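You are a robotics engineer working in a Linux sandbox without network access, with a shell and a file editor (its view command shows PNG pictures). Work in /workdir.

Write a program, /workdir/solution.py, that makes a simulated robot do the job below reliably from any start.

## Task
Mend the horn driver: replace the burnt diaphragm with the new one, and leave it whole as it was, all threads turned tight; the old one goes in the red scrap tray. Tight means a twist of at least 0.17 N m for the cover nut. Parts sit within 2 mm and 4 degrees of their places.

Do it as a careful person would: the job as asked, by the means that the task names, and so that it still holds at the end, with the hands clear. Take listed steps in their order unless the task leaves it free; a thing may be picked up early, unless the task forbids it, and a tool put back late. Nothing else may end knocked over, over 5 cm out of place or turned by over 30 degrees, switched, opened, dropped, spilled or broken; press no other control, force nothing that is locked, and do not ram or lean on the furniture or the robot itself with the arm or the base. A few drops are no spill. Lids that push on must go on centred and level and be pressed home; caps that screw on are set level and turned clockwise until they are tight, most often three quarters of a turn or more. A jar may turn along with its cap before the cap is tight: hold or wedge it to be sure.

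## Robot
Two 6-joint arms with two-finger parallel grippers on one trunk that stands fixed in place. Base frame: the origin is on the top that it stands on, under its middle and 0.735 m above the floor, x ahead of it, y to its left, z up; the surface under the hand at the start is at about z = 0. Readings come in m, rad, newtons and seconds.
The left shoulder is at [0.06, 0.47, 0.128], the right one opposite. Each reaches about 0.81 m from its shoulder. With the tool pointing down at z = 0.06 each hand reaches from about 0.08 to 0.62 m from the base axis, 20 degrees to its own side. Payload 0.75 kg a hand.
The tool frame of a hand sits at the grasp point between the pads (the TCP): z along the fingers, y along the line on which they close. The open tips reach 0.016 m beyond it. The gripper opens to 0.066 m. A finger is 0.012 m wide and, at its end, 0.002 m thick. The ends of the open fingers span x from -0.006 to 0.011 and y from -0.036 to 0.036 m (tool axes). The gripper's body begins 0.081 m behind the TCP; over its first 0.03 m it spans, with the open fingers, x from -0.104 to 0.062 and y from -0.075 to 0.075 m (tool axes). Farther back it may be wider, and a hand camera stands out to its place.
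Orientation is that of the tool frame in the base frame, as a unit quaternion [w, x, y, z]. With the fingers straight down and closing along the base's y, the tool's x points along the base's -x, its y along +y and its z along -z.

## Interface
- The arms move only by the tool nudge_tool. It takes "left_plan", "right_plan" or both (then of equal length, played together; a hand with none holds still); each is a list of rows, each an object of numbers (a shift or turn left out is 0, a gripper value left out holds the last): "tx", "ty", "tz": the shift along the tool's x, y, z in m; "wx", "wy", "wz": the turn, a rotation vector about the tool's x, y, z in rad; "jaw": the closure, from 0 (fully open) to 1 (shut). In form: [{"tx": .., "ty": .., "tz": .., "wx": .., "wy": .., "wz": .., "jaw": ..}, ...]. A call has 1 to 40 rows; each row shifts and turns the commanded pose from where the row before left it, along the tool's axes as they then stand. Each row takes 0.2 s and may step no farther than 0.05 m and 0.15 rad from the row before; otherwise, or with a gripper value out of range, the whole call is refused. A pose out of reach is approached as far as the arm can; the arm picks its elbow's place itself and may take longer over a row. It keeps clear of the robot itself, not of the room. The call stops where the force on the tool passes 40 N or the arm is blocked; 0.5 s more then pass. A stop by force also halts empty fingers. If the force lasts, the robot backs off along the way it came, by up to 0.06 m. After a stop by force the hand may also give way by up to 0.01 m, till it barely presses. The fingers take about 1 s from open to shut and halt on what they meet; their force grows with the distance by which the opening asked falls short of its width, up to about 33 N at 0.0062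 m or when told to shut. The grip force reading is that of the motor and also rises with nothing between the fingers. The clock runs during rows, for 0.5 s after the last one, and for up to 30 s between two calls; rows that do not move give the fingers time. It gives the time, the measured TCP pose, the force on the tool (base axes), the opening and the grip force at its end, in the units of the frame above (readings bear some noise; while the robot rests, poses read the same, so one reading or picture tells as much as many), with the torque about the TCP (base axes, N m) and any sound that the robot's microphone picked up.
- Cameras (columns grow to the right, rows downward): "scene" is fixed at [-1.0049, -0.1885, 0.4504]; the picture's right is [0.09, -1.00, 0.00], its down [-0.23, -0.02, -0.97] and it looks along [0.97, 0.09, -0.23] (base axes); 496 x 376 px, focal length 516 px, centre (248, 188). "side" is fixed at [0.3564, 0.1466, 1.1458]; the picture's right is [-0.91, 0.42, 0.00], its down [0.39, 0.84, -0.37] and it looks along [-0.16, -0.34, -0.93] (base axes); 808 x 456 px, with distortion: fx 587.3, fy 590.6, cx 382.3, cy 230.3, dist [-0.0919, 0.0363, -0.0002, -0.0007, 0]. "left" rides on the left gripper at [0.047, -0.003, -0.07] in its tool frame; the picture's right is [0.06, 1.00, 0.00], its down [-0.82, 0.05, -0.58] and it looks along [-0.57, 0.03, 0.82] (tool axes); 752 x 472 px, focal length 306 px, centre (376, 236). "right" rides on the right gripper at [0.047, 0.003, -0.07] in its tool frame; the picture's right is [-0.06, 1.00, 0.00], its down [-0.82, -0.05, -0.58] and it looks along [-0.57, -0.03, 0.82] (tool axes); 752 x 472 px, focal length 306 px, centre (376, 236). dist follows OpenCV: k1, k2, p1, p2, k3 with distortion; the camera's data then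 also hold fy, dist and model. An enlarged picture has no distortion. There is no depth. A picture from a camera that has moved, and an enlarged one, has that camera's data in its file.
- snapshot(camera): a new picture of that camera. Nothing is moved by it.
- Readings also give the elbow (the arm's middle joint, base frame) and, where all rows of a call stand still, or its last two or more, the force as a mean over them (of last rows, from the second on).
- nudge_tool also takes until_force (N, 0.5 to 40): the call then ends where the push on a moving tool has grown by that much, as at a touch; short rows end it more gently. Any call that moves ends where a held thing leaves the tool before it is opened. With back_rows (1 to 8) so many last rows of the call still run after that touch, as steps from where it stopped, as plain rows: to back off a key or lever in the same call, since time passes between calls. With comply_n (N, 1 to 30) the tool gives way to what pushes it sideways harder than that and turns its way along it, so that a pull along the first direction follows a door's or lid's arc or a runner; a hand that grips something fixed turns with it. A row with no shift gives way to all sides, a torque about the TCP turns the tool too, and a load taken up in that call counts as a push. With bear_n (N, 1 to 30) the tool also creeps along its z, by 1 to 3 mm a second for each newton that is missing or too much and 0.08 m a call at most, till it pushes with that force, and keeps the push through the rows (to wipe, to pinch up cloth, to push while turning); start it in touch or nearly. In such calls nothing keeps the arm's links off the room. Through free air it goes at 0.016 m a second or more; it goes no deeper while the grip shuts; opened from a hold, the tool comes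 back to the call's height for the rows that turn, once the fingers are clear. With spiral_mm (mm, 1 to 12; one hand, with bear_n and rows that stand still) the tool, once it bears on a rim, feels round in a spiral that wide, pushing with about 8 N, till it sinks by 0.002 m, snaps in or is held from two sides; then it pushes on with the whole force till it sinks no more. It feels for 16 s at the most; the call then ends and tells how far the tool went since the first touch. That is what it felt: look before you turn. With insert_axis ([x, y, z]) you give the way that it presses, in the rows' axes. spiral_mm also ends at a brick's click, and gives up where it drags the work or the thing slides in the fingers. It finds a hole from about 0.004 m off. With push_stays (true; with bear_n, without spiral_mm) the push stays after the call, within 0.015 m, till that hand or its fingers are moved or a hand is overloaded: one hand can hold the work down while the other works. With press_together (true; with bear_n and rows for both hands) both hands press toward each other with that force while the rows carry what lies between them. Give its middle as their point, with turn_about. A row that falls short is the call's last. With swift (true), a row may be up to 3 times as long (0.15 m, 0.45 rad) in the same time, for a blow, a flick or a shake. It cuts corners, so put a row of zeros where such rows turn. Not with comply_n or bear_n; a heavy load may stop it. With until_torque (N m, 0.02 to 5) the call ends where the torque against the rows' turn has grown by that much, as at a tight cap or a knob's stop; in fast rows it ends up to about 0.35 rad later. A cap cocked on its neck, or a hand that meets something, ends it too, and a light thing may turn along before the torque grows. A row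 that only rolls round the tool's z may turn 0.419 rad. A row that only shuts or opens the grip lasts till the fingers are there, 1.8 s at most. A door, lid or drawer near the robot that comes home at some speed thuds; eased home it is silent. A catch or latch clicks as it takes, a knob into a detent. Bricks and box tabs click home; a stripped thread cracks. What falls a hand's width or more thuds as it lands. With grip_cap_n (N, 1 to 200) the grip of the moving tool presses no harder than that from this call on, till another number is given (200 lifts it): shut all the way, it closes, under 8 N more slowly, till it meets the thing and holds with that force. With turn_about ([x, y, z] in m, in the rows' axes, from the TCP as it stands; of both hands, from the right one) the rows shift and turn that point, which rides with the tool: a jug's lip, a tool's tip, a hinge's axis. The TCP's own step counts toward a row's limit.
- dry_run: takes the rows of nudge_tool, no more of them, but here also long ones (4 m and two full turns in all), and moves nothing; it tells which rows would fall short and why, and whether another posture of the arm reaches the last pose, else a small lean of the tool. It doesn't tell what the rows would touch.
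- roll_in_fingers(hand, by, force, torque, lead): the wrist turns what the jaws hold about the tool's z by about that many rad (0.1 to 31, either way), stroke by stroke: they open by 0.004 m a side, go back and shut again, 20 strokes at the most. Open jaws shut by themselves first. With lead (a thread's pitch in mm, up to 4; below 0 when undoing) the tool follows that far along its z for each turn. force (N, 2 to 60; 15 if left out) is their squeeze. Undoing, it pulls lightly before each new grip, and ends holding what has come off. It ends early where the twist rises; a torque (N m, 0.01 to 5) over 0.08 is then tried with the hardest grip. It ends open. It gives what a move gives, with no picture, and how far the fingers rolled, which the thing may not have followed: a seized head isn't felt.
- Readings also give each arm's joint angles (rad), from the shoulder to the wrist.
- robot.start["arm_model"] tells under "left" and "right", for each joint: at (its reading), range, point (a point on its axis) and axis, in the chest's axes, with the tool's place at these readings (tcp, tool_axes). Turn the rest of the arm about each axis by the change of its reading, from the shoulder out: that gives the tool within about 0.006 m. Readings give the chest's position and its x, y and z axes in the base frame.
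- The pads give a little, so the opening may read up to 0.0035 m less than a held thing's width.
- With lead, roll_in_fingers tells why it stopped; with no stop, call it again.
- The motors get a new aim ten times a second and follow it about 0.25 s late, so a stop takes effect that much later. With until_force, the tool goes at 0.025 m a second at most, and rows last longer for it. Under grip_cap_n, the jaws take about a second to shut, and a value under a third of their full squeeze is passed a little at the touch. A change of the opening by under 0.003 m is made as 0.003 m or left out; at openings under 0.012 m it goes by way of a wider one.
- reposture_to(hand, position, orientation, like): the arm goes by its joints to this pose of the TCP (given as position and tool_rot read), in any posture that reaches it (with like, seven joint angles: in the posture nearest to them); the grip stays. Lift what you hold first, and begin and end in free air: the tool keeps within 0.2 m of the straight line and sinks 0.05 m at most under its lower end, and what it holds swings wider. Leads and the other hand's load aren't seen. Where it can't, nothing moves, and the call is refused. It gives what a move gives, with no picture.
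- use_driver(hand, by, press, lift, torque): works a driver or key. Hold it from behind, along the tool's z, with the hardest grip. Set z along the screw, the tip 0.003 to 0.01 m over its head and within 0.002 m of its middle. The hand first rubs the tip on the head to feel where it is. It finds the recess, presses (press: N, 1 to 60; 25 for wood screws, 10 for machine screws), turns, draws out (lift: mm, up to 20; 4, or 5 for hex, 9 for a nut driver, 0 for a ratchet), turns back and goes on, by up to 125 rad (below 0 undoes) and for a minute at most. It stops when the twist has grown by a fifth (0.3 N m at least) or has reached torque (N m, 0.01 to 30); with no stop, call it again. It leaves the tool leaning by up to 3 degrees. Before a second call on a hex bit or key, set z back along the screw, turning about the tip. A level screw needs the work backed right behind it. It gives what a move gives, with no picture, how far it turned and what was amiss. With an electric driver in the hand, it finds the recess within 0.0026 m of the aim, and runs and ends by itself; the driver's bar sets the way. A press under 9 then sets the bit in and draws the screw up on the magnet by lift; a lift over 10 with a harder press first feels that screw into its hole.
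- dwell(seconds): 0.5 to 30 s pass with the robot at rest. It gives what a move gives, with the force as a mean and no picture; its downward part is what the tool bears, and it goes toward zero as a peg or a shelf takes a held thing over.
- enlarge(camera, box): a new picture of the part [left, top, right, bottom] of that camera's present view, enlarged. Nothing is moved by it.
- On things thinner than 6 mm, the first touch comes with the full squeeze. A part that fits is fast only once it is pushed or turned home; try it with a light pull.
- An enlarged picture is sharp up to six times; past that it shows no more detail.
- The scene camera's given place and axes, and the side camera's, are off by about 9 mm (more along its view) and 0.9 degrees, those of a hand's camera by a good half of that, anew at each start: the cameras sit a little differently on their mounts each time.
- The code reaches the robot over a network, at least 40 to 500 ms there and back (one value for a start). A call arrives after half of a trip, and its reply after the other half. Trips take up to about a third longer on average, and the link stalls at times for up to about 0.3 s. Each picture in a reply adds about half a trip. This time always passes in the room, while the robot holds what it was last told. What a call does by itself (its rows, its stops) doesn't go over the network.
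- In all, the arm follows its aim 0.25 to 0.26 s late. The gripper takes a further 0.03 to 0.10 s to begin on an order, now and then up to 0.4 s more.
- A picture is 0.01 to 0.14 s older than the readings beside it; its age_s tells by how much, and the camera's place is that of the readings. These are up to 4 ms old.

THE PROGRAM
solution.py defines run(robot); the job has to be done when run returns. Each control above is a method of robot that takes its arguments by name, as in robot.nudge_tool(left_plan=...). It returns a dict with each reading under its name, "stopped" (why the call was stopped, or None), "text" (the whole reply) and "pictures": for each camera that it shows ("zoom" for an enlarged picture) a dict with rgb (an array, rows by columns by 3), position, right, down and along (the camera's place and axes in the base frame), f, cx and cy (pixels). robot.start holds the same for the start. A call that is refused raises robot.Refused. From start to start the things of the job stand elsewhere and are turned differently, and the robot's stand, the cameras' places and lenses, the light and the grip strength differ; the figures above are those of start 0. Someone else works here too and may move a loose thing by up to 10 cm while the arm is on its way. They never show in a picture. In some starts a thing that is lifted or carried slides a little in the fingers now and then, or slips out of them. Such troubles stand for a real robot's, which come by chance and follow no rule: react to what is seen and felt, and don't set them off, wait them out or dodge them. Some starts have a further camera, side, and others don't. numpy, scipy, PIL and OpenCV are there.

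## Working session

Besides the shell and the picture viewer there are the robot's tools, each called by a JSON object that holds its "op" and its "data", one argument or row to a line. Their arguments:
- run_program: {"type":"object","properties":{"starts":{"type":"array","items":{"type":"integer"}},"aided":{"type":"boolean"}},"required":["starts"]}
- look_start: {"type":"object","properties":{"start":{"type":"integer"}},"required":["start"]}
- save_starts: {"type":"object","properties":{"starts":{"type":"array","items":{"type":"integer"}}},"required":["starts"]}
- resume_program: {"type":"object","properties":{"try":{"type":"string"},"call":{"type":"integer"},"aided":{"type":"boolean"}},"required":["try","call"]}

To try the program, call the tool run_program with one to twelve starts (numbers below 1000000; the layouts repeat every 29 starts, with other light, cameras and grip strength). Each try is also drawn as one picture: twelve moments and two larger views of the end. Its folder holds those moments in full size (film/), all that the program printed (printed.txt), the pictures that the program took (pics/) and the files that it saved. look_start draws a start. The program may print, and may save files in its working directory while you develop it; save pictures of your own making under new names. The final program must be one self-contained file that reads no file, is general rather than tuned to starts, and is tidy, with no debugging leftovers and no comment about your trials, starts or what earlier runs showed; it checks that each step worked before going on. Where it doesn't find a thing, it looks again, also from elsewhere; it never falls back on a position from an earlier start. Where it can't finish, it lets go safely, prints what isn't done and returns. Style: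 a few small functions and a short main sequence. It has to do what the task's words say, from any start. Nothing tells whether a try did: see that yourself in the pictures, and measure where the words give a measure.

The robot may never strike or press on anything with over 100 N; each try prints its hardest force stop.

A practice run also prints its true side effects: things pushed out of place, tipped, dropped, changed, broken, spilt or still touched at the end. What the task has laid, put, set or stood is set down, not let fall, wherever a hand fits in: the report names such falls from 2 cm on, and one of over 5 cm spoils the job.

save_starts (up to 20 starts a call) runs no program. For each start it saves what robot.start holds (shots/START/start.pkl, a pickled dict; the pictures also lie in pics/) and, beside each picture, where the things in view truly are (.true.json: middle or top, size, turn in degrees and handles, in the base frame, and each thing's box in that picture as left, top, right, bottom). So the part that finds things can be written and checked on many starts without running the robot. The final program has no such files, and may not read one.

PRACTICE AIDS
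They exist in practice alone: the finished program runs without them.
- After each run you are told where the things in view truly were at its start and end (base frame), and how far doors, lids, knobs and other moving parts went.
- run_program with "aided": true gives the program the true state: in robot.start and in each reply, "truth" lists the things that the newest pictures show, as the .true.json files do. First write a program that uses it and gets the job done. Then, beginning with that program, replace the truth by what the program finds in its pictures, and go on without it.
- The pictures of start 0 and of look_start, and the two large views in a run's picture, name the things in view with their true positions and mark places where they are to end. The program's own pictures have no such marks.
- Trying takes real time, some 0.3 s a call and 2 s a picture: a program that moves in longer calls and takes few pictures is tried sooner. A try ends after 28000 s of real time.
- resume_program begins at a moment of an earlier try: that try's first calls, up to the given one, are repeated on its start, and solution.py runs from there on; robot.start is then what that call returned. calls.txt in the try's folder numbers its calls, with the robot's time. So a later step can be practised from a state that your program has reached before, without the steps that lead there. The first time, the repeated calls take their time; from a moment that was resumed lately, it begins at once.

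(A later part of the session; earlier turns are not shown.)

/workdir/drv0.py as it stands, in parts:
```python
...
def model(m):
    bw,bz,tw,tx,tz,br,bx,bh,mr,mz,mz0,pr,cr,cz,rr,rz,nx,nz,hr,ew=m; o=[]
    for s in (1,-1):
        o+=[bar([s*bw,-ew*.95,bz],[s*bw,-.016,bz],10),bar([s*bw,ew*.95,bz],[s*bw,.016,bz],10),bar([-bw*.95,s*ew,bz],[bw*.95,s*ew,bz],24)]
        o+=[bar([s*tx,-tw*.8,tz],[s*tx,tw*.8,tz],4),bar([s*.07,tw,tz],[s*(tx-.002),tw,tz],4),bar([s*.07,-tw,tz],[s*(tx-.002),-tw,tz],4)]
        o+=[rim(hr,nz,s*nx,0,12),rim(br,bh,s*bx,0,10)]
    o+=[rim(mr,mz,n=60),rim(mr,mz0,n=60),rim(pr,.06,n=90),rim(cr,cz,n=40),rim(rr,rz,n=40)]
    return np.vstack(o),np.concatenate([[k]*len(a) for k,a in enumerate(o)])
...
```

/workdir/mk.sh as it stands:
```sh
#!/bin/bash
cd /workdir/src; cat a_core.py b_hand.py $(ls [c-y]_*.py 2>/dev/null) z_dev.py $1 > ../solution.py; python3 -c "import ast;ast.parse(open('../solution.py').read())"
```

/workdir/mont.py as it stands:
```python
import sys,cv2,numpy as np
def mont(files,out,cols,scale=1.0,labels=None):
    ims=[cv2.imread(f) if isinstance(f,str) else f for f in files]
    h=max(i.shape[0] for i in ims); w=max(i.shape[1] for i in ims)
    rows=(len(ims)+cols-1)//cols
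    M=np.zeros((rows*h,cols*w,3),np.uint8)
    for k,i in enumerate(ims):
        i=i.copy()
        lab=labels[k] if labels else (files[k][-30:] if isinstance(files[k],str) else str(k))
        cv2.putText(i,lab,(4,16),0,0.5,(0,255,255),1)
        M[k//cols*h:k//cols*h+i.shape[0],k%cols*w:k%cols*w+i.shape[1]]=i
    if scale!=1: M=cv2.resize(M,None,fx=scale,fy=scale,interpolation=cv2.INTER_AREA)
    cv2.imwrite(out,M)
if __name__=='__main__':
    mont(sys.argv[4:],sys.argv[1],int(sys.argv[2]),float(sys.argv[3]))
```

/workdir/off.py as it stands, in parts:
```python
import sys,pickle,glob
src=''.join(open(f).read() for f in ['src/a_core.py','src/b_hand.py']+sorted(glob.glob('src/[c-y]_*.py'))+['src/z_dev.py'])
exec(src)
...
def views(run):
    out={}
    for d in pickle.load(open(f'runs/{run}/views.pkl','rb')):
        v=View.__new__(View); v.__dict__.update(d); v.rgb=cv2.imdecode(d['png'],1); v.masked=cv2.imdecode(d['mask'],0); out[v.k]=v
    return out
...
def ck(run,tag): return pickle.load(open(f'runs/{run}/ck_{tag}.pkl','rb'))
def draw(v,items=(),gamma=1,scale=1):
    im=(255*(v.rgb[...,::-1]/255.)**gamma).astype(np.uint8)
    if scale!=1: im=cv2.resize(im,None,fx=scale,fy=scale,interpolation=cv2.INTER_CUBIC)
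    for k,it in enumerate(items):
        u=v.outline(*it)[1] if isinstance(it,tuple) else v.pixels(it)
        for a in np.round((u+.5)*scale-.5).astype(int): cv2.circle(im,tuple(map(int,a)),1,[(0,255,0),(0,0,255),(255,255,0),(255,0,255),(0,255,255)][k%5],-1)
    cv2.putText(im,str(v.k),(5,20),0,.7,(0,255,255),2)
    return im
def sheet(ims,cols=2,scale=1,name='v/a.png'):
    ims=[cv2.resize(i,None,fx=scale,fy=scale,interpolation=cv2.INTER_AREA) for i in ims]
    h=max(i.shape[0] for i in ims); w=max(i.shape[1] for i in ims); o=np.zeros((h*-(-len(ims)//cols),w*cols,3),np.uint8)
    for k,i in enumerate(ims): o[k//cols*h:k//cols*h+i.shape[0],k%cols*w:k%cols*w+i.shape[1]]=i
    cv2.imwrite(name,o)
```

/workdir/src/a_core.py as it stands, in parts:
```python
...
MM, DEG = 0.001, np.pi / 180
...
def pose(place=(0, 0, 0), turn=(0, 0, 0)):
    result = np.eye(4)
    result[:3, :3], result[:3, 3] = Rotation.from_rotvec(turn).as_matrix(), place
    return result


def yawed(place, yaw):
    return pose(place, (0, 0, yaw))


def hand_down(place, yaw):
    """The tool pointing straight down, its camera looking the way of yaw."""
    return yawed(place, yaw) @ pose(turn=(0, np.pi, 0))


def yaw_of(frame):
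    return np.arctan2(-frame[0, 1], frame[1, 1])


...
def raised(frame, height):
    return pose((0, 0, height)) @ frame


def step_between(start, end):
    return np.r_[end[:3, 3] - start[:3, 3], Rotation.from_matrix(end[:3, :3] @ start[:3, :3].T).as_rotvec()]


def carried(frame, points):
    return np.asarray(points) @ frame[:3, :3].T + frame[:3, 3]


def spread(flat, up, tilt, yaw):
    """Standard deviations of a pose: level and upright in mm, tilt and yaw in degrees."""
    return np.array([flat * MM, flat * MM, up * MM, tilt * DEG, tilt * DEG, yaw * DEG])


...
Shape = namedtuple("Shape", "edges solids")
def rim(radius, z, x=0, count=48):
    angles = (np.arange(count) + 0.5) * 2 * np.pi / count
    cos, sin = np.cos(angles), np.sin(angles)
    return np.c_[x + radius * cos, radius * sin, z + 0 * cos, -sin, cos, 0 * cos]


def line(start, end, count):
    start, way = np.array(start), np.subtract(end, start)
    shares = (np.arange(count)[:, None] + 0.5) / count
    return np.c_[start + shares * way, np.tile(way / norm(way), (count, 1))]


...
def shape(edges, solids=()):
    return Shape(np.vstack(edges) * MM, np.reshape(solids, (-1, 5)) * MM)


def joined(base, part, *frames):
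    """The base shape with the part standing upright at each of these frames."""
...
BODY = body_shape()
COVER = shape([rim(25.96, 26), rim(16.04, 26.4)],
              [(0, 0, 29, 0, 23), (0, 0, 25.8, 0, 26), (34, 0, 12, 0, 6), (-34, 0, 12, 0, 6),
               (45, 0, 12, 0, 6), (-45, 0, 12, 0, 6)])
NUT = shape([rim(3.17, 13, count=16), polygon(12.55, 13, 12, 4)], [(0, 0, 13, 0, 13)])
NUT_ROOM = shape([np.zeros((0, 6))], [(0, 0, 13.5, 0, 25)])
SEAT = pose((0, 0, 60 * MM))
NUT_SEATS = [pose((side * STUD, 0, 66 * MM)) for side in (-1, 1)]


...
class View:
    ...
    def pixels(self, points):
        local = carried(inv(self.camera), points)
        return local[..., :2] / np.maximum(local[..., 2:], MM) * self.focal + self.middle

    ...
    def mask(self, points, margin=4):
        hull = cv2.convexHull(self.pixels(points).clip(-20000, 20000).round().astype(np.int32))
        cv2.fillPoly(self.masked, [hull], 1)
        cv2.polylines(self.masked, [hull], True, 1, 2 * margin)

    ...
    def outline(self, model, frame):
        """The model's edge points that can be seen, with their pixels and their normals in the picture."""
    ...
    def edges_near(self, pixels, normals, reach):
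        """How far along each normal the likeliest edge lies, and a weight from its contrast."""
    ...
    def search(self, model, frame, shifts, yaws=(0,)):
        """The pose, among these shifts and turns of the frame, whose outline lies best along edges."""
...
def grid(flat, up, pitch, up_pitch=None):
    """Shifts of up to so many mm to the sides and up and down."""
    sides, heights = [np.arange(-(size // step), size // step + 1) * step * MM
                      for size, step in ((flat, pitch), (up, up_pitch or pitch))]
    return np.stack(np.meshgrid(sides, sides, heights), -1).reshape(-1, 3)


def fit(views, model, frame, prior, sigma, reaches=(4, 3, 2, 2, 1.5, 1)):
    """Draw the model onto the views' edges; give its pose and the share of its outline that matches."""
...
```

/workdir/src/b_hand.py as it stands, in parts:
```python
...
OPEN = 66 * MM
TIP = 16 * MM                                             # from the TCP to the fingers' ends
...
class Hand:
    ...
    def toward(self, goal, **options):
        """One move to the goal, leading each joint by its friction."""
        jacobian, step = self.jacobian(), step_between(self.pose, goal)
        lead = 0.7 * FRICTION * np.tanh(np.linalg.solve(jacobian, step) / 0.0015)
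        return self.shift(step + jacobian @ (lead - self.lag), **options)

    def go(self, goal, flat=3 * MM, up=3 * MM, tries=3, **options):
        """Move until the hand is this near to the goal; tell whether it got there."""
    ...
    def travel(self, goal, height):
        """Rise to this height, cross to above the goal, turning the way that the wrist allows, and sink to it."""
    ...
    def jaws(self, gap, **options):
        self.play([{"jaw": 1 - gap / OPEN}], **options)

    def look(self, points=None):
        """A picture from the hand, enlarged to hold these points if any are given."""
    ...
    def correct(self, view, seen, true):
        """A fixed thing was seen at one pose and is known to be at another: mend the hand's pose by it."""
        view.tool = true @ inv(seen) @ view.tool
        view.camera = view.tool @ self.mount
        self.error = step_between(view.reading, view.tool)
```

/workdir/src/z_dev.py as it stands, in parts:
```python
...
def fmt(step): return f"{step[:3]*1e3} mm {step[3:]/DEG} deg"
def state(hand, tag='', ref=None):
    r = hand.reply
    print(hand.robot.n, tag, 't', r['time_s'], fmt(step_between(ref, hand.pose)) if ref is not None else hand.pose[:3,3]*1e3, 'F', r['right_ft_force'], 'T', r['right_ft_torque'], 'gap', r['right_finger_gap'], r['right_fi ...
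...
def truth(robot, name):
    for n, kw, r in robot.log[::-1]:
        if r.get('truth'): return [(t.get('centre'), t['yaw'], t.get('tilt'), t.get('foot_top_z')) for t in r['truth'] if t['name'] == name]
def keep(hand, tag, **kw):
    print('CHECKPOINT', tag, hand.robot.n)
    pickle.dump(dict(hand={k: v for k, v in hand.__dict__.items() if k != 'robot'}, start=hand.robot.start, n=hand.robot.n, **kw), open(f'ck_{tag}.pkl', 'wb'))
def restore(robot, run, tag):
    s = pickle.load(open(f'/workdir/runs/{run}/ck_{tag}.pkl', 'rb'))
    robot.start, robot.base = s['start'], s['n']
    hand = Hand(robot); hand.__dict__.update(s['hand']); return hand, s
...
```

```bash
cd /workdir; grep -v " fix " runs/009_start5/printed.txt | cut -c1-165 | head -70; python3 - <<'E'
exec(open('off.py').read())
V=views('009_start5'); print(list(V))
sheet([draw(V[k],gamma=.7) for k in (145,147,152,163,170,177) if k in V],2,1)
E
```

```text
True [-3.97  2.89  5.74] mm [0.45 0.2  0.37] deg
17 there t 22.4 [-0.21 -0.97 -1.32] mm [-0.23  0.07  0.05] deg F [-0.4, 0.1, -1.8] T [-0.14, 0.01, 0.01] gap 0.033 0.1 w 2.503  
18 batch t 35.3 [0.09 1.03 1.48] mm [ 0.05 -0.31  0.3 ] deg F [0.7, 0.8, -1.5] T [0.05, -0.04, -0.01] gap 0.0336 0.0 w 2.503  
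NUT 0 0.89 [0.02 0.1  0.8 ] mm [ -0.34  -0.21 -15.01] deg 17.9
20 batch t 48.6 [0.01 0.58 3.02] mm [-0.1  -0.28  0.37] deg F [-1.0, -1.5, -2.5] T [0.01, -0.01, -0.01] gap 0.0332 0.1 w 2.499  
NUT 1 0.91 [0.04 0.11 1.46] mm [-0.35 -0.1   9.73] deg 17.4
24 recentred t 51.9 [0.17 0.9  0.77] mm [ 0.22 -0.06  0.39] deg F [0.6, 1.6, 0.1] T [0.13, -0.09, 0.02] gap 0.0332 0.0 w 2.492  
25 batch t 64.2 [-0.13 -1.4  -0.23] mm [-0.2   0.14  0.62] deg F [0.3, 1.2, 1.6] T [-0.04, -0.02, 0.0] gap 0.0332 0.0 w 2.487  
NUT 2 0.95 [0.01 0.1  2.08] mm [-0.3  -0.18 -8.61] deg 15.9
27 batch t 77.1 [-0.07 -1.39  0.61] mm [-0.06  0.29  0.44] deg F [2.3, 3.0, 1.0] T [-0.2, 0.09, -0.06] gap 0.0331 0.1 w 2.487  
NUT 3 0.94 [0.02 0.1  2.7 ] mm [-0.29 -0.16  9.17] deg 14.8
29 batch t 90.0 [-0.24 -1.37  0.55] mm [-0.39  0.21  0.33] deg F [0.7, 3.0, -0.3] T [-0.08, 0.04, -0.02] gap 0.0332 0.1 w 2.489  
NUT 4 0.95 [0.03 0.11 3.34] mm [-0.27 -0.18 -5.87] deg 13.9
31 batch t 102.8 [ 0.84 -1.3   1.38] mm [-0.22  0.18  0.31] deg F [1.1, 2.6, -1.0] T [0.07, 0.01, -0.02] gap 0.0333 0.1 w 2.492  
NUT 5 0.92 [0.03 0.12 3.97] mm [-0.32 -0.1  10.38] deg 13.6
33 batch t 116.0 [-0.06 -1.5   1.65] mm [-0.32  0.26  0.45] deg F [-1.2, 0.1, -1.0] T [0.08, -0.06, 0.02] gap 0.0331 0.0 w 2.489  
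NUT 6 0.95 [0.02 0.09 4.57] mm [-0.36 -0.15 -3.2 ] deg 15.1
35 batch t 128.9 [ 0.48 -2.15  2.37] mm [-0.7   0.27  0.6 ] deg F [-1.3, -2.6, -2.1] T [0.12, -0.03, -0.01] gap 0.0332 0.1 w 2.487  
NUT 7 0.92 [0.02 0.1  5.25] mm [-0.3  -0.15 12.94] deg 14.7
39 recentred t 132.2 [0.6  1.12 1.71] mm [ 0.27 -0.18 -0.26] deg F [0.3, 2.8, 0.8] T [-0.21, 0.12, 0.0] gap 0.0332 0.2 w 2.503  
40 batch t 144.8 [-0.1   0.22  1.81] mm [0.14 0.2  0.41] deg F [0.3, 2.1, -0.2] T [-0.1, 0.08, -0.02] gap 0.0332 0.0 w 2.489  
NUT 8 0.95 [0.02 0.11 5.85] mm [-0.33 -0.14 -1.59] deg 17.8
42 batch t 157.8 [ 0.31 -0.25  1.07] mm [0.01 0.16 0.39] deg F [0.2, 3.0, 0.7] T [-0.18, 0.11, -0.04] gap 0.0332 0.0 w 2.487  
NUT 9 0.98 [-0.21 -0.02  6.25] mm [ 0.04 -0.35 -8.5 ] deg 18.1
44 batch t 170.7 [-0.57 -0.6   1.26] mm [-0.06  0.27  0.22] deg F [0.4, 1.5, -0.4] T [-0.12, 0.07, -0.03] gap 0.0331 0.1 w 2.492  
NUT 10 0.97 [-0.14 -0.03  6.26] mm [-0.04 -0.33 -5.5 ] deg 17.9
CHECKPOINT loose0 45
50 grip t 176.7 [0.11 0.67 1.07] mm [ 0.03 -0.01  0.05] deg F [0.7, 0.8, 2.2] T [-0.05, 0.08, 0.0] gap 0.0237 33.3 w 1.974  
52 lift t 178.8 [-0.89 -3.13 12.17] mm [-1.23  0.55  0.06] deg F [0.0, -0.4, -5.7] T [0.22, -0.06, 0.01] gap 0.0237 32.8 w 1.974  
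held 1.0 [ 0.39  0.04 20.38] [-0. -0. -1.]
59 down t 187.3 [-0.35 -0.59  0.32] mm [-0.03  0.14  0.49] deg F [-1.2, -2.7, 20.1] T [-0.25, -0.04, 0.01] gap 0.0237 32.6 w 2.389  
[([0.037, -0.252, 0.007], -52.0, 0, [0.0, 0.013]), ([0.247, -0.176, 0.072], -45.0, 0, [0.066, 0.079])] [ 0.04 -0.25  0.  ]
CHECKPOINT parked0 62
75 there t 210.2 [0.62 0.12 0.03] mm [ 0.04 -0.13  0.22] deg F [2.6, 3.3, -1.2] T [-0.01, 0.06, -0.01] gap 0.0327 0.0 w -0.862  
76 batch t 222.8 [-0.68 -0.48  0.43] mm [-0.14  0.01  0.31] deg F [1.3, 2.2, -1.7] T [0.07, -0.05, 0.02] gap 0.0333 0.1 w -0.864  
NUT 0 0.92 [ 0.03 -0.    0.77] mm [  0.11   0.03 -13.25] deg 12.6
78 batch t 235.7 [ 0.47 -1.09  1.35] mm [-0.21 -0.05  0.18] deg F [-0.3, 0.6, -1.0] T [-0.08, -0.01, 0.0] gap 0.0329 0.0 w -0.864  
NUT 1 0.94 [ 0.05 -0.    1.35] mm [ 0.05 -0.14 14.59] deg 13.2
80 batch t 248.6 [-0.05 -1.21  1.49] mm [-0.36 -0.03  0.12] deg F [0.4, 1.3, -0.9] T [0.07, -0.06, 0.05] gap 0.0328 0.0 w -0.862  
NUT 2 0.91 [ 0.05 -0.03  1.99] mm [ 0.05 -0.14 -4.06] deg 15.7
82 batch t 261.9 [ 0.21 -1.07  2.13] mm [-0.02 -0.11  0.16] deg F [1.2, 1.8, -0.8] T [0.07, -0.11, 0.02] gap 0.0332 0.1 w -0.867  
NUT 3 0.91 [ 0.02 -0.01  2.65] mm [ 0.1  -0.09 -2.33] deg 14.6
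86 recentred t 265.3 [0.67 1.9  1.42] mm [ 0.64 -0.41 -0.02] deg F [0.8, -0.3, 2.7] T [-0.25, 0.09, -0.01] gap 0.0332 0.1 w -0.857  
87 batch t 277.6 [-0.33  0.9   1.82] mm [ 0.2  -0.06  0.56] deg F [-0.1, -0.6, -0.3] T [-0.05, 0.05, -0.01] gap 0.0333 0.1 w -0.871  
NUT 4 0.94 [0.03 0.01 3.24] mm [  0.03  -0.06 -13.89] deg 12.0
89 batch t 291.1 [0.14 1.58 2.14] mm [ 0.5  -0.06  0.66] deg F [-1.1, -1.8, -0.2] T [-0.06, 0.08, -0.04] gap 0.0332 0.0 w -0.871  
NUT 5 0.91 [ 0.01 -0.03  3.9 ] mm [ 0.04 -0.16  0.69] deg 13.9
91 batch t 304.9 [-0.33  0.56  2.57] mm [0.15 0.09 0.38] deg F [-1.0, 0.8, -1.7] T [0.07, -0.11, 0.0] gap 0.0332 0.1 w -0.873  
NUT 6 0.97 [ 0.   -0.01  4.48] mm [ 0.01 -0.07 11.96] deg 13.7
95 recentred t 308.3 [0.74 0.73 1.23] mm [ 0.22 -0.19 -0.21] deg F [1.7, 3.0, 0.8] T [-0.04, 0.08, 0.0] gap 0.0332 0.1 w -0.86  
96 batch t 320.8 [-1.46 -0.37  1.33] mm [-0.37 -0.01  0.2 ] deg F [-0.8, -2.1, -2.6] T [0.12, -0.11, 0.01] gap 0.0333 0.1 w -0.86  
NUT 7 0.9 [0.02 0.01 5.13] mm [ 0.07 -0.04  4.04] deg 12.0
98 batch t 334.5 [-0.84 -0.85  1.78] mm [-0.02 -0.08  0.48] deg F [-1.0, 0.5, -1.2] T [0.03, -0.04, -0.01] gap 0.0337 0.0 w -0.864  
NUT 8 0.89 [-0.   -0.04  5.85] mm [ 0.1  -0.14 -2.74] deg 16.2
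100 batch t 347.8 [-1.48 -0.47  2.08] mm [-0.2  -0.15  0.48] deg F [-0.5, 0.3, -1.6] T [0.05, -0.09, 0.0] gap 0.0334 0.1 w -0.866  
NUT 9 0.94 [-0.19 -0.09  6.13] mm [ 0.26 -0.39  7.  ] deg 17.2
CHECKPOINT loose1 101
106 grip t 353.9 [ 0.46 -0.3   0.27] mm [-0.28  0.2  -0.01] deg F [-4.2, -4.8, 0.2] T [0.15, -0.1, 0.0] gap 0.0236 32.8 w -1.388  
108 lift t 355.9 [-0.74 -2.5  14.07] mm [-0.97  0.63 -0.11] deg F [0.2, -0.6, -3.6] T [0.18, -0.11, 0.03] gap 0.0236 32.6 w -1.388  
held 0.94 [-0.4   0.   19.53] [-0.  0. -1.]
115 down t 364.9 [-0.8   1.01 -0.27] mm [ 0.29 -0.28  0.8 ] deg F [-0.7, -5.8, 23.8] T [-0.2, 0.04, 0.11] gap 0.0236 32.5 w -0.906  
[([0.037, -0.252, 0.007], -52.0, 0, [0.0, 0.013]), ([0.071, -0.284, 0.007], 79.0, 0, [0.0, 0.013])] [ 0.07 -0.29  0.  ]
CHECKPOINT parked1 119
CHECKPOINT cover 143
144 grip t 397.3 [ 0.01  0.76 -0.62] mm [ 0.19 -0.03  0.41] deg F [-0.1, 0.6, 6.7] T [-0.11, 0.02, -0.03] gap 0.057 33.1 w 1.862  
146 lift t 400.3 [-0.69 -1.94 17.08] mm [-1.18  0.83  0.42] deg F [-0.5, -0.4, -5.1] T [0.23, -0.05, -0.01] gap 0.057 33.0 w 1.857  
153 down t 408.0 [ 0.31 -0.15 -1.32] mm [ 0.67 -0.36  0.19] deg F [-2.1, -5.0, 22.6] T [-0.32, 0.08, 0.04] gap 0.0571 32.4 w 2.07  
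[([0.116, -0.244, 0.013], -46.0, 0, [0.0, 0.026])]
[{'name': 'new diaphragm', 'centre': [0.069, -0.08, 0.011], 'size': [0.05, 0.05, 0.022], 'yaw': 102.0, 'tilt': 0, 'foot_top_z': [0.0, 0.023]}, {'name': 'back cover',
CHECKPOINT open 177
[3, 4, 7, 12, 19, 21, 26, 28, 30, 32, 34, 36, 41, 43, 45, 51, 53, 58, 62, 66, 71, 77, 79, 81, 83, 88, 90, 92, 97, 99, 101, 107, 109, 114, 119, 124, 127, 128, 131, 132, 135, 136, 139, 140, 143, 145, 147, 152, 157, 162, 163, 165, 166, 169, 170, 173, 174, 176, 177]
```

View /workdir/v/a.png

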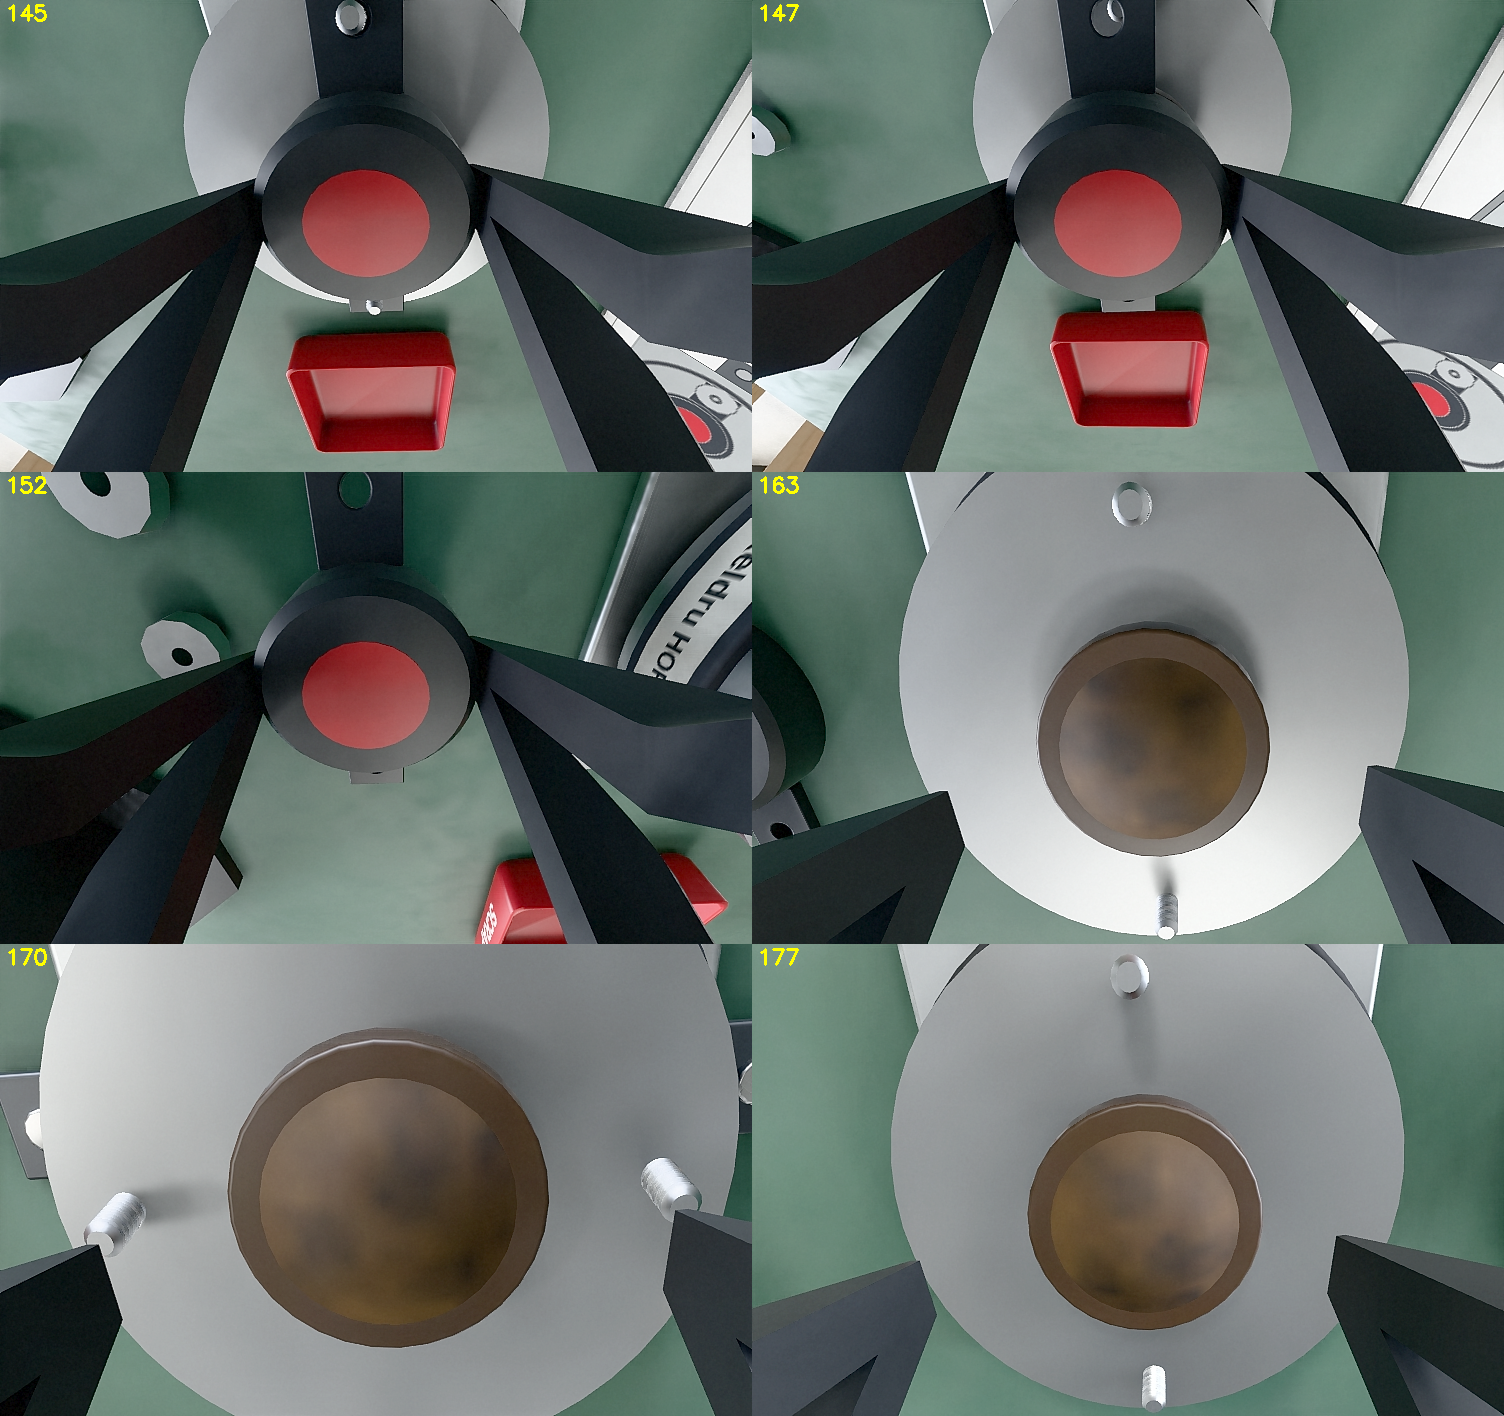

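```bash
cd /workdir && cat >> off.py <<'E'
from scipy.optimize import least_squares
def measure(vs, make, p0, frames, reaches=(5,3,2,1.5,1), solids=()):
    "fit shape parameters p (mm): make(p)->edge rows; frames: one per view"
    p=np.array(p0,float)
    for reach in reaches:
        M=[]
        for v,f in zip(vs,frames):
            E=np.vstack(make(p))*MM; m=Shape(E,np.reshape(solids,(-1,5))*MM)
            pts,px,n=v.outline(m,f)
            if len(pts)<2: continue
            idx=[int(np.argmin(norm(E[:,:3]-q,axis=1))) for q in pts]
            d,w=v.edges_near(px,n,reach); M.append((v,f,idx,px+d[:,None]*n,n,w))
        def res(q):
            E=np.vstack(make(q))[:,:3]*MM
            return np.r_[np.concatenate([((v.pixels(carried(f,E[idx]))-t)*n).sum(1)*np.sqrt(w) for v,f,idx,t,n,w in M]),0.02*(q-p0)]
        r=least_squares(res,p,loss='cauchy',f_scale=reach/3); p=r.x
    e=r.fun[:-len(p)]; return p.round(2), round(float(np.mean(abs(e[e!=0])<0.7)),2), round(float(np.mean(e!=0)),2)
E
cat > /tmp/o2.py <<'E'
exec(open('off.py').read())
V=views('009_start5'); D=ck('009_start5','open')['driver']
vs=[V[k] for k in (163,166,170,174,177)]; F=[D]*5
print('outer',measure(vs,lambda p:[rim(p[0],p[1])],[25,70],F))
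print('inner',measure(vs,lambda p:[rim(p[0],p[1])],[20,70],F))
print('stud tip',measure(vs,lambda p:[rim(p[0],p[1],s*p[2],10) for s in (1,-1)],[1.8,76,44],F,(3,2,1.5,1)))
vs=[V[k] for k in (128,132,136,140)]; F=[D@SEAT]*4
sol=[(0, 0, 29, 0, 23), (0, 0, 25.8, 0, 26)]
print('ear sides',measure(vs,lambda p:[line((s*30,t*p[0],p[1]),(s*53,t*p[0],p[1]),10) for s in (1,-1) for t in (1,-1)],[11,6],F,solids=sol))
print('ear ends',measure(vs,lambda p:[line((s*p[0],-9,p[1]),(s*p[0],9,p[1]),8) for s in (1,-1)],[54,6],F,solids=sol))
print('ear hole',measure(vs,lambda p:[rim(p[0],p[1],s*p[2],16) for s in (1,-1)],[3.9,6,44],F,(2,1.5,1),solids=sol))
print('cup',measure(vs,lambda p:[rim(p[0],p[1])],[26,26],F,(2,1.5,1)),measure(vs,lambda p:[rim(p[0],p[1])],[16,26.4],F,(2,1.5,1)))
sheet([draw(V[k],gamma=.5) for k in (128,132,136,140)],2,1)
E
python3 /tmp/o2.py
```

```text
outer (array([25.01, 68.1 ]), 0.88, 1.0)
inner (array([19.98, 68.75]), 0.99, 0.97)
stud tip (array([ 1.99, 73.83, 44.15]), 0.86, 0.79)
ear sides (array([10.71,  6.44]), 0.9, 1.0)
ear ends (array([53.98,  5.74]), 1.0, 1.0)
ear hole (array([ 3.89,  5.56, 44.24]), 0.64, 0.73)
cup (array([25.93, 26.23]), 0.98, 0.95) (array([16.03, 26.42]), 1.0, 1.0)
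```

View /workdir/v/a.png

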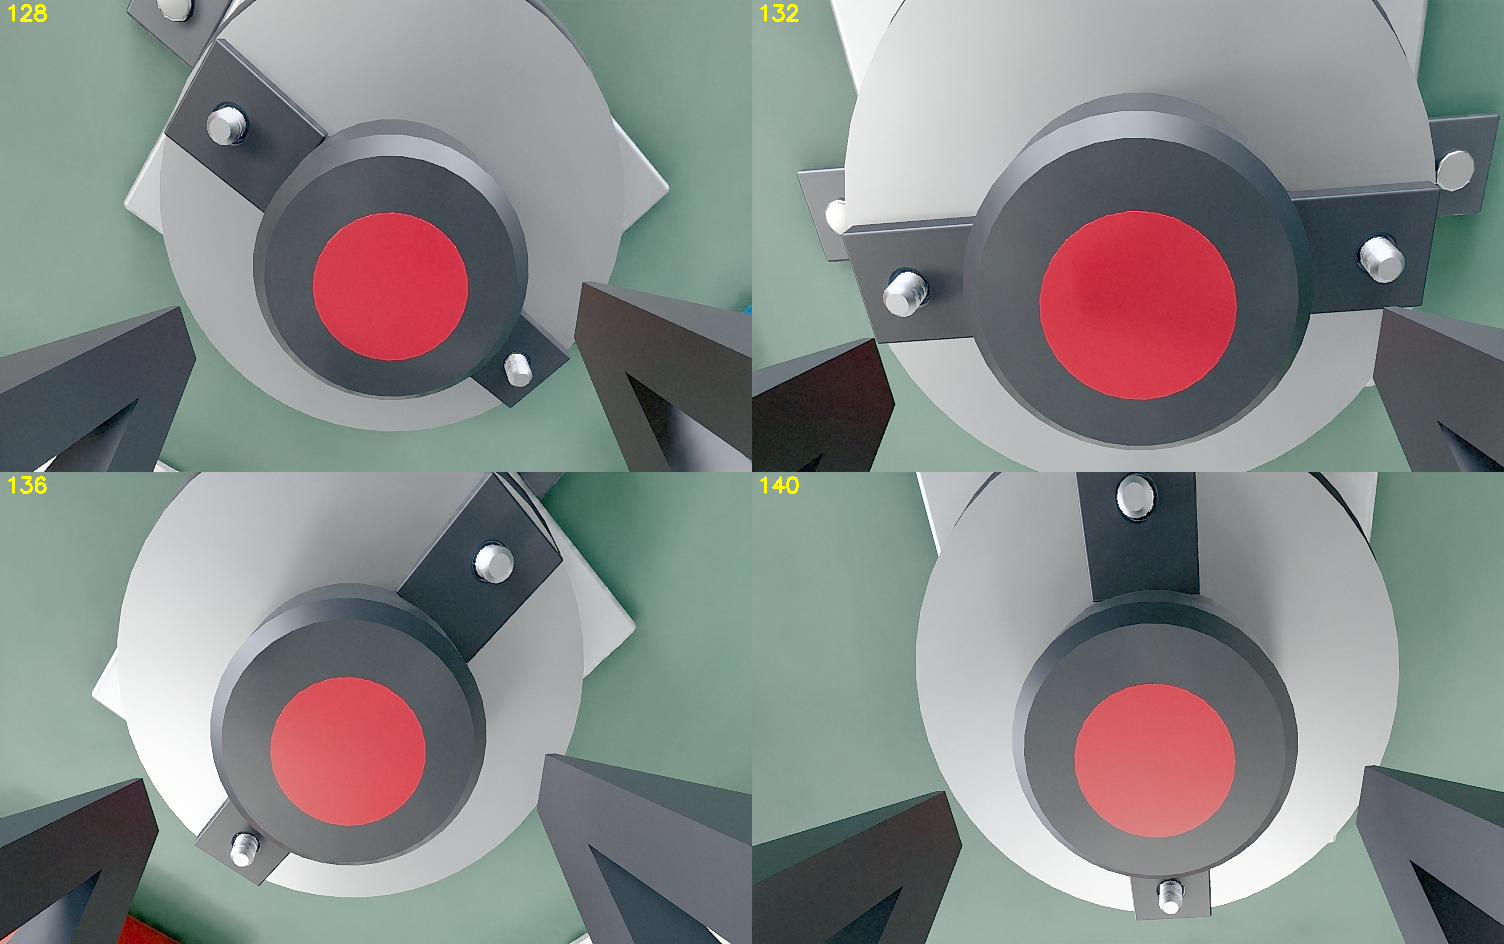

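```bash
cd /workdir && cat > /tmp/o2.py <<'E'
exec(open('off.py').read())
V=views('009_start5'); D=ck('009_start5','open')['driver']
vs=[V[k] for k in (7,12,143,162,165)]; F=[yawed((0.364,-0.308,0),-45*DEG)]*5
def rect(a,b,z): return [line((s*a,-b+12,z),(s*a,b-12,z),12) for s in (1,-1)]+[line((-a+12,s*b,z),(a-12,s*b,z),12) for s in (1,-1)]
print(measure(vs,lambda p:rect(*p),[70,60,30],F))
print(measure(vs,lambda p:rect(*p),[66,56,30],F,(2,1.5,1)))
sheet([draw(V[k],[(shape(rect(70,60,30)),F[0])],gamma=.7) for k in (3,7,66,124)],2,1)
E
python3 /tmp/o2.py
```

```text
(array([68.26, 58.7 , 29.43]), 0.72, 1.0)
(array([68.26, 58.32, 29.44]), 0.75, 1.0)
```

View /workdir/v/a.png

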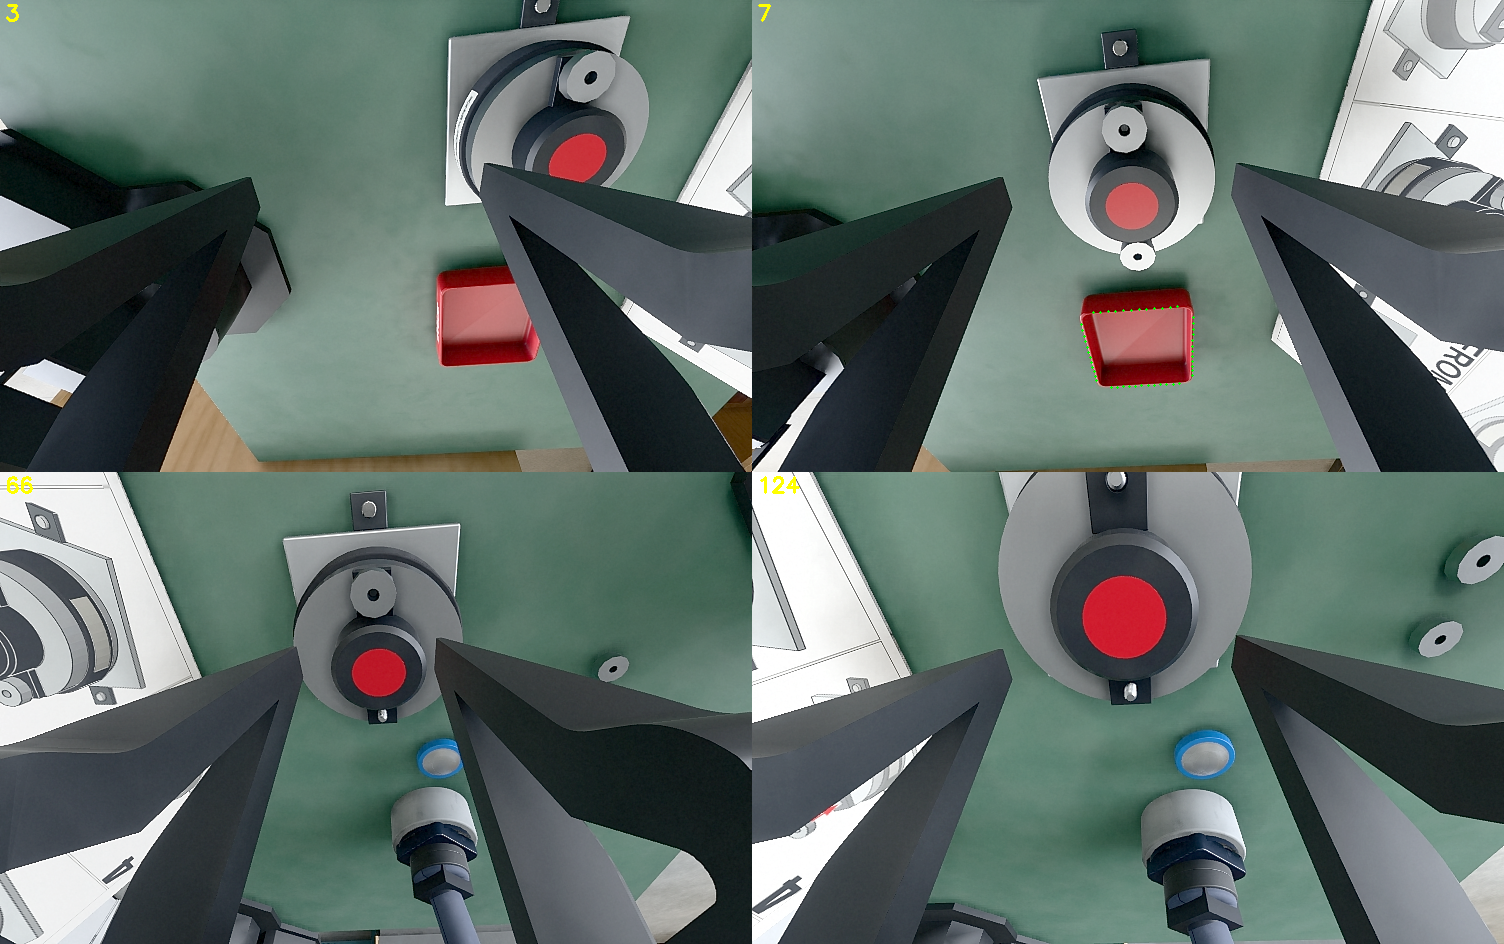

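```bash
cd /workdir && python3 - <<'E'
s=open('src/a_core.py').read()
a=s.index("COVER = shape("); b=s.index("NUT = shape(")
s=s[:a]+'''COVER = shape([rim(25.96, 26), rim(16.04, 26.4)]
              + [line((end * 31, side * 10.9, 6), (end * 53, side * 10.9, 6), 8) for end in (1, -1) for side in (1, -1)]
              + [line((end * 54, -9, 5.8), (end * 54, 9, 5.8), 6) for end in (1, -1)]
              + [rim(3.95, 6, end * 44, 12) for end in (1, -1)],
              [(0, 0, 29, 0, 23), (0, 0, 25.8, 0, 26), (34, 0, 12, 0, 5.9), (-34, 0, 12, 0, 5.9),
               (45, 0, 12, 0, 5.9), (-45, 0, 12, 0, 5.9)])
DIAPHRAGM = shape([rim(25, 15.1), rim(20, 15.75)], [(0, 0, 25, 7, 15.2), (0, 0, 12, 15, 21)])
'''+s[b:]
open('src/a_core.py','w').write(s)
E
cat > src/t4.py <<'E'
def room(m): return Shape(np.zeros((0, 6)), m.solids)
def mask_part(view, model, frame):
    for x, y, r, foot, top in model.solids:
        view.mask(carried(frame, np.vstack([rim(r, z, x, 16)[:, :3] for z in (foot, top)])), 5)
def held_fit(hand, view, model, held):
    guess = hand.pose @ held
    yaws = np.arange(-15, 15, 3)*DEG if model is NUT else (0,)
    f, m = fit([view], model, view.search(model, guess, grid(4, 4, 0.5, 1), yaws), guess, spread(5, 5, 2, 50 if model is NUT else 3))
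    new = inv(hand.pose) @ f
    print(view.k, 'held', round(m, 2), new[:3, 3]*1e3, 'axis', new[:2, 2]/DEG)
    return new
def fix(hand, driver, model, part=None, held=None, wide=False):
    view = hand.look()
    if part is not None:
        held = held_fit(hand, view, part, held); mask_part(view, part, hand.pose @ held)
    guess = view.search(model, driver, grid(24, 10, 1.5, 5), np.arange(-6, 7, 2)*DEG) if wide else view.search(model, driver, grid(4, 2, 0.5, 1))
    seen, match = fit([view], model, guess, driver, spread(30, 30, 10, 10) if wide else spread(3, 3, 0.7, 0.7))
    if match > 0.6: hand.correct(view, seen, driver)
    print(view.k, 'fix', round(match, 2), fmt(step_between(driver, seen)), ' err', fmt(hand.error))
    return held
def take(hand, model, frame, yaw, grip, gap, height):
    at = lambda f, z: hand_down(f[:3, 3] + (0, 0, z+grip+TIP), yaw)
    hand.jaws(gap)
    hand.travel(at(frame, 0.035), height)
    for z in (0.035, 0):
        view = hand.look()
        yaws = np.arange(-15, 15, 3)*DEG if model is NUT else (0,)
        f, m = fit([view], model, view.search(model, frame, grid(10, 6, 1, 2), yaws), frame, spread(10, 10, 2, 50 if model is NUT else 5))
        print(view.k, 'part', round(m, 2), fmt(step_between(frame, f))); frame = f
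        if z or norm(step_between(hand.pose, at(frame, 0))[:3]) > 1.5*MM: hand.go(at(frame, 0), 1*MM, 1*MM, 4)
    held = inv(hand.pose) @ frame
    hand.jaws(0); state(hand, 'grip', at(frame, 0))
    hand.toward(at(frame, 0.02), pace=4*MM); state(hand, 'lift', at(frame, 0.02))
    return held_fit(hand, hand.look(), model, held)
def carry_pose(hand, target, held, yaw, free):
    goal = target @ inv(held)
    if free: goal = yawed(target[:3, 3], yaw - yaw_of(goal)) @ pose(-target[:3, 3]) @ goal
    return goal
def seat(hand, driver, body, model, target, held, yaw, lead_in, height):
    goal = lambda z: carry_pose(hand, raised(target, z), held, yaw, model is not COVER)
    hand.travel(goal(lead_in + 0.012), height)
    held = fix(hand, driver, body, model, held)
    for k in range(3):
        hand.go(goal(lead_in + 0.002), 0.5*MM, 1*MM, 4)
        held = fix(hand, driver, body, model, held)
        miss = step_between(hand.pose, goal(lead_in + 0.002)); print('  miss', fmt(miss))
        if norm(miss[:2]) < 0.6*MM: break
    hand.toward(goal(-0.001), pace=2*MM, touching=True); state(hand, 'down', goal(0))
    held = fix(hand, driver, body, model, held); print('  SEATED', fmt(step_between(target, hand.pose @ held)))
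    return held, goal
def main(robot):
    hand, s = restore(robot, '009_start5', 'open'); driver = s['driver']
    SD = driver @ pose((0, 0, 0.053))
    held = take(hand, DIAPHRAGM, SD, 135*DEG, 0.009, 0.062, 0.12)
    goal = carry_pose(hand, pose((0.364, -0.308, 0.004)), held, 135*DEG, True)
    hand.travel(raised(goal, 0.04), 0.12); hand.look()
    hand.toward(goal, pace=4*MM, touching=True); state(hand, 'down', goal)
    hand.jaws(0.062); hand.go(raised(goal, 0.06)); hand.look(); print(truth(robot, 'burnt diaphragm'))
    at = lambda z, a=0, x=0, y=0: hand_down(carried(driver, (x, y, z+TIP)), (-45+a)*DEG)
    hand.travel(at(0.10, 180), 0.13)
    for a in (180, 90, 0):
        hand.go(at(0.10, a)); fix(hand, driver, BODY); hand.look(carried(driver, [(x, y, 0.06) for x in (-.03, .03) for y in (-.03, .03)]))
    keep(hand, 'bare', driver=driver)
    held = take(hand, DIAPHRAGM, pose((0.069, -0.08, 0)), -45*DEG, 0.009, OPEN, 0.13)
    keep(hand, 'new', driver=driver, held=held)
    held, goal = seat(hand, driver, BODY, DIAPHRAGM, SD, held, -45*DEG, 0.007, 0.125)
    hand.jaws(0.062); hand.go(goal(0.03)); hand.look(); print(truth(robot, 'new diaphragm'))
    keep(hand, 'fitted', driver=driver)
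    held = take(hand, COVER, yawed((0.116, -0.244, 0), -46*DEG), -46*DEG, 0.010, OPEN, 0.13)
    held, goal = seat(hand, driver, joined(BODY, room(DIAPHRAGM), SD), COVER, driver @ SEAT, held, -45*DEG, 0.014, 0.125)
    hand.jaws(OPEN); hand.go(goal(0.03)); hand.look(); print(truth(robot, 'back cover'))
    keep(hand, 'covered', driver=driver)
    held = take(hand, NUT, pose((0.037, -0.252, 0)), -45*DEG, 0.003, 0.04, 0.13)
    keep(hand, 'nut', driver=driver, held=held)
    held, goal = seat(hand, driver, joined(BODY, room(COVER), SEAT), NUT, raised(driver @ NUT_SEATS[0], 0.006), held, -45*DEG, 0.002, 0.125)
    print(truth(robot, 'cover nut'))
    keep(hand, 'onstud', driver=driver, held=held)
E
./mk.sh t4.py
```

```text
(no output)
```

{"op": "resume_program", "data": {
  "try": "009_start5",
  "call": 177,
  "aided": true
}}

```text
start 5: the program ran to its end; ended at 582 s after 137 calls; force stops 0; side effects: hd nut0 is still touched; picture: runs/010_start5/film.png
truly, at the start (base frame, m): new diaphragm middle [0.069, -0.08, 0.011], turned 102.0 degrees; back cover middle [0.216, -0.145, 0.073], turned -45.0 degrees; cover nut middle [0.185, -0.114, 0.072], turned -45.0 degrees; cover nut middle [0.247, -0.176, 0.072], turned -45.0 degrees; red scrap tray top [0.364, -0.308, 0.004], turned -45.0 degrees; red scrap tray middle [0.364, -0.308, 0.015], turned -45.0 degrees; leaflet middle [0.424, 0.007, 0.133], turned -47.0 degrees
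truly, at the end (base frame, m): new diaphragm middle [0.216, -0.144, 0.064], turned 102.0 degrees; back cover middle [0.215, -0.145, 0.073], turned -45.0 degrees; cover nut middle [0.185, -0.114, 0.08], turned -70.0 degrees; cover nut middle [0.071, -0.284, 0.007], turned 79.0 degrees; burnt diaphragm middle [0.367, -0.309, 0.015], turned -45.0 degrees; red scrap tray top [0.364, -0.308, 0.004], turned -45.0 degrees; leaflet middle [0.424, 0.007, 0.133], turned -47.0 degrees; red scrap tray middle [0.364, -0.308, 0.015], turned -45.0 degrees
 0.08 -0.32] mm [ 0.1   0.02 -0.05] deg  err [-2.73  3.78  0.95] mm [ 1.28  0.11 -2.39] deg
  miss [ 0.51 -0.35  1.89] mm [ 0.11 -0.2  -0.28] deg
274 held 0.9 [-0.22  0.06 25.73] axis [ 0.27 -0.3 ]
274 fix 0.95 [-0.14 -0.22  0.05] mm [ 0.01  0.07 -0.01] deg  err [-2.71  4.02  0.89] mm [ 1.27  0.04 -2.37] deg
  miss [ 0.3  -0.5   0.44] mm [0.06 0.04 0.06] deg
275 down t 540.5 [-0.4   0.5  -0.04] mm [ 0.62 -0.21 -0.17] deg F [1.3, 1.6, 8.2] T [-0.33, 0.26, 0.03] gap 0.057 33.1 w 1.862  
276 held 0.86 [-0.37  0.08 25.68] axis [ 1.08 -0.33]
276 fix 0.98 [ 0.1  -0.05 -0.06] mm [-0.19 -0.2  -0.05] deg  err [-2.51  3.79  0.96] mm [ 1.45  0.25 -2.33] deg
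  SEATED [-0.06  0.53  0.08] mm [ 0.25 -0.6   0.06] deg
[([0.215, -0.145, 0.073], -45.0, 0, [0.06, 0.086])]
CHECKPOINT covered 279
285 part 1.0 [3.36 0.51 1.11] mm [-0.08 -0.26  8.1 ] deg
290 part 1.0 [-0.57 -0.21 -0.51] mm [ 0.12 -0.16  0.23] deg
291 grip t 558.0 [0.7  0.19 0.06] mm [ 0.09 -0.06  0.11] deg F [0.2, 3.0, 1.8] T [0.0, -0.1, 0.01] gap 0.0237 32.6 w 2.4  
292 lift t 560.0 [-0.7  -2.91 -2.24] mm [-0.48  0.07  0.11] deg F [0.1, 0.2, -5.4] T [0.2, -0.05, 0.04] gap 0.0237 33.0 w 2.405  
293 held 1.0 [ 0.4   0.05 19.04] axis [ 0.26 -0.19]
CHECKPOINT nut 293
298 held 1.0 [ 0.6   0.04 18.86] axis [-0.06 -0.08]
298 fix 0.96 [0.02 0.2  0.85] mm [-0.07 -0.08  0.08] deg  err [-2.34  3.49  0.2 ] mm [ 1.53  0.33 -2.41] deg
303 held 1.0 [ 1.46 -0.02 18.86] axis [0.05 0.06]
303 fix 0.96 [ 0.88 -0.02 -0.59] mm [ 0.04 -0.02 -0.08] deg  err [-3.21  3.53  0.78] mm [ 1.49  0.36 -2.33] deg
  miss [ 0.64 -0.26  1.88] mm [0.56 0.18 0.15] deg
308 held 1.0 [ 0.86 -0.03 19.19] axis [0.07 0.06]
308 fix 0.96 [-0.26  0.13 -0.  ] mm [ 0.01  0.03 -0.01] deg  err [-3.    3.41  0.76] mm [ 1.48  0.33 -2.32] deg
  miss [0.22 1.58 1.43] mm [ 0.66 -0.19  0.24] deg
312 held 1.0 [ 0.85 -0.02 19.21] axis [0.08 0.03]
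312 fix 0.98 [-0.06 -0.16  0.21] mm [0.02 0.04 0.08] deg  err [-2.96  3.65  0.52] mm [ 1.46  0.29 -2.41] deg
  miss [-0.42 -0.45 -0.31] mm [-0.03  0.3   0.48] deg
313 down t 581.5 [-0.48  0.85  1.81] mm [ 0.39 -0.34 -0.33] deg F [0.0, 0.9, 1.7] T [-0.2, 0.02, -0.03] gap 0.0223 32.5 w 1.984  
314 held 1.0 [ 0.31  0.   18.9 ] axis [ 0.31 -0.04]
314 fix 0.98 [ 0.24 -0.09 -0.02] mm [ 0.01 -0.11 -0.1 ] deg  err [-3.07  3.71  0.6 ] mm [ 1.45  0.4  -2.31] deg
  SEATED [-0.12  0.67  2.2 ] mm [-0.01 -0.54 65.55] deg
[([0.185, -0.114, 0.08], -70.0, 1, [0.073, 0.087]), ([0.071, -0.284, 0.007], 79.0, 0, [0.0, 0.013])]
CHECKPOINT onstud 314
```

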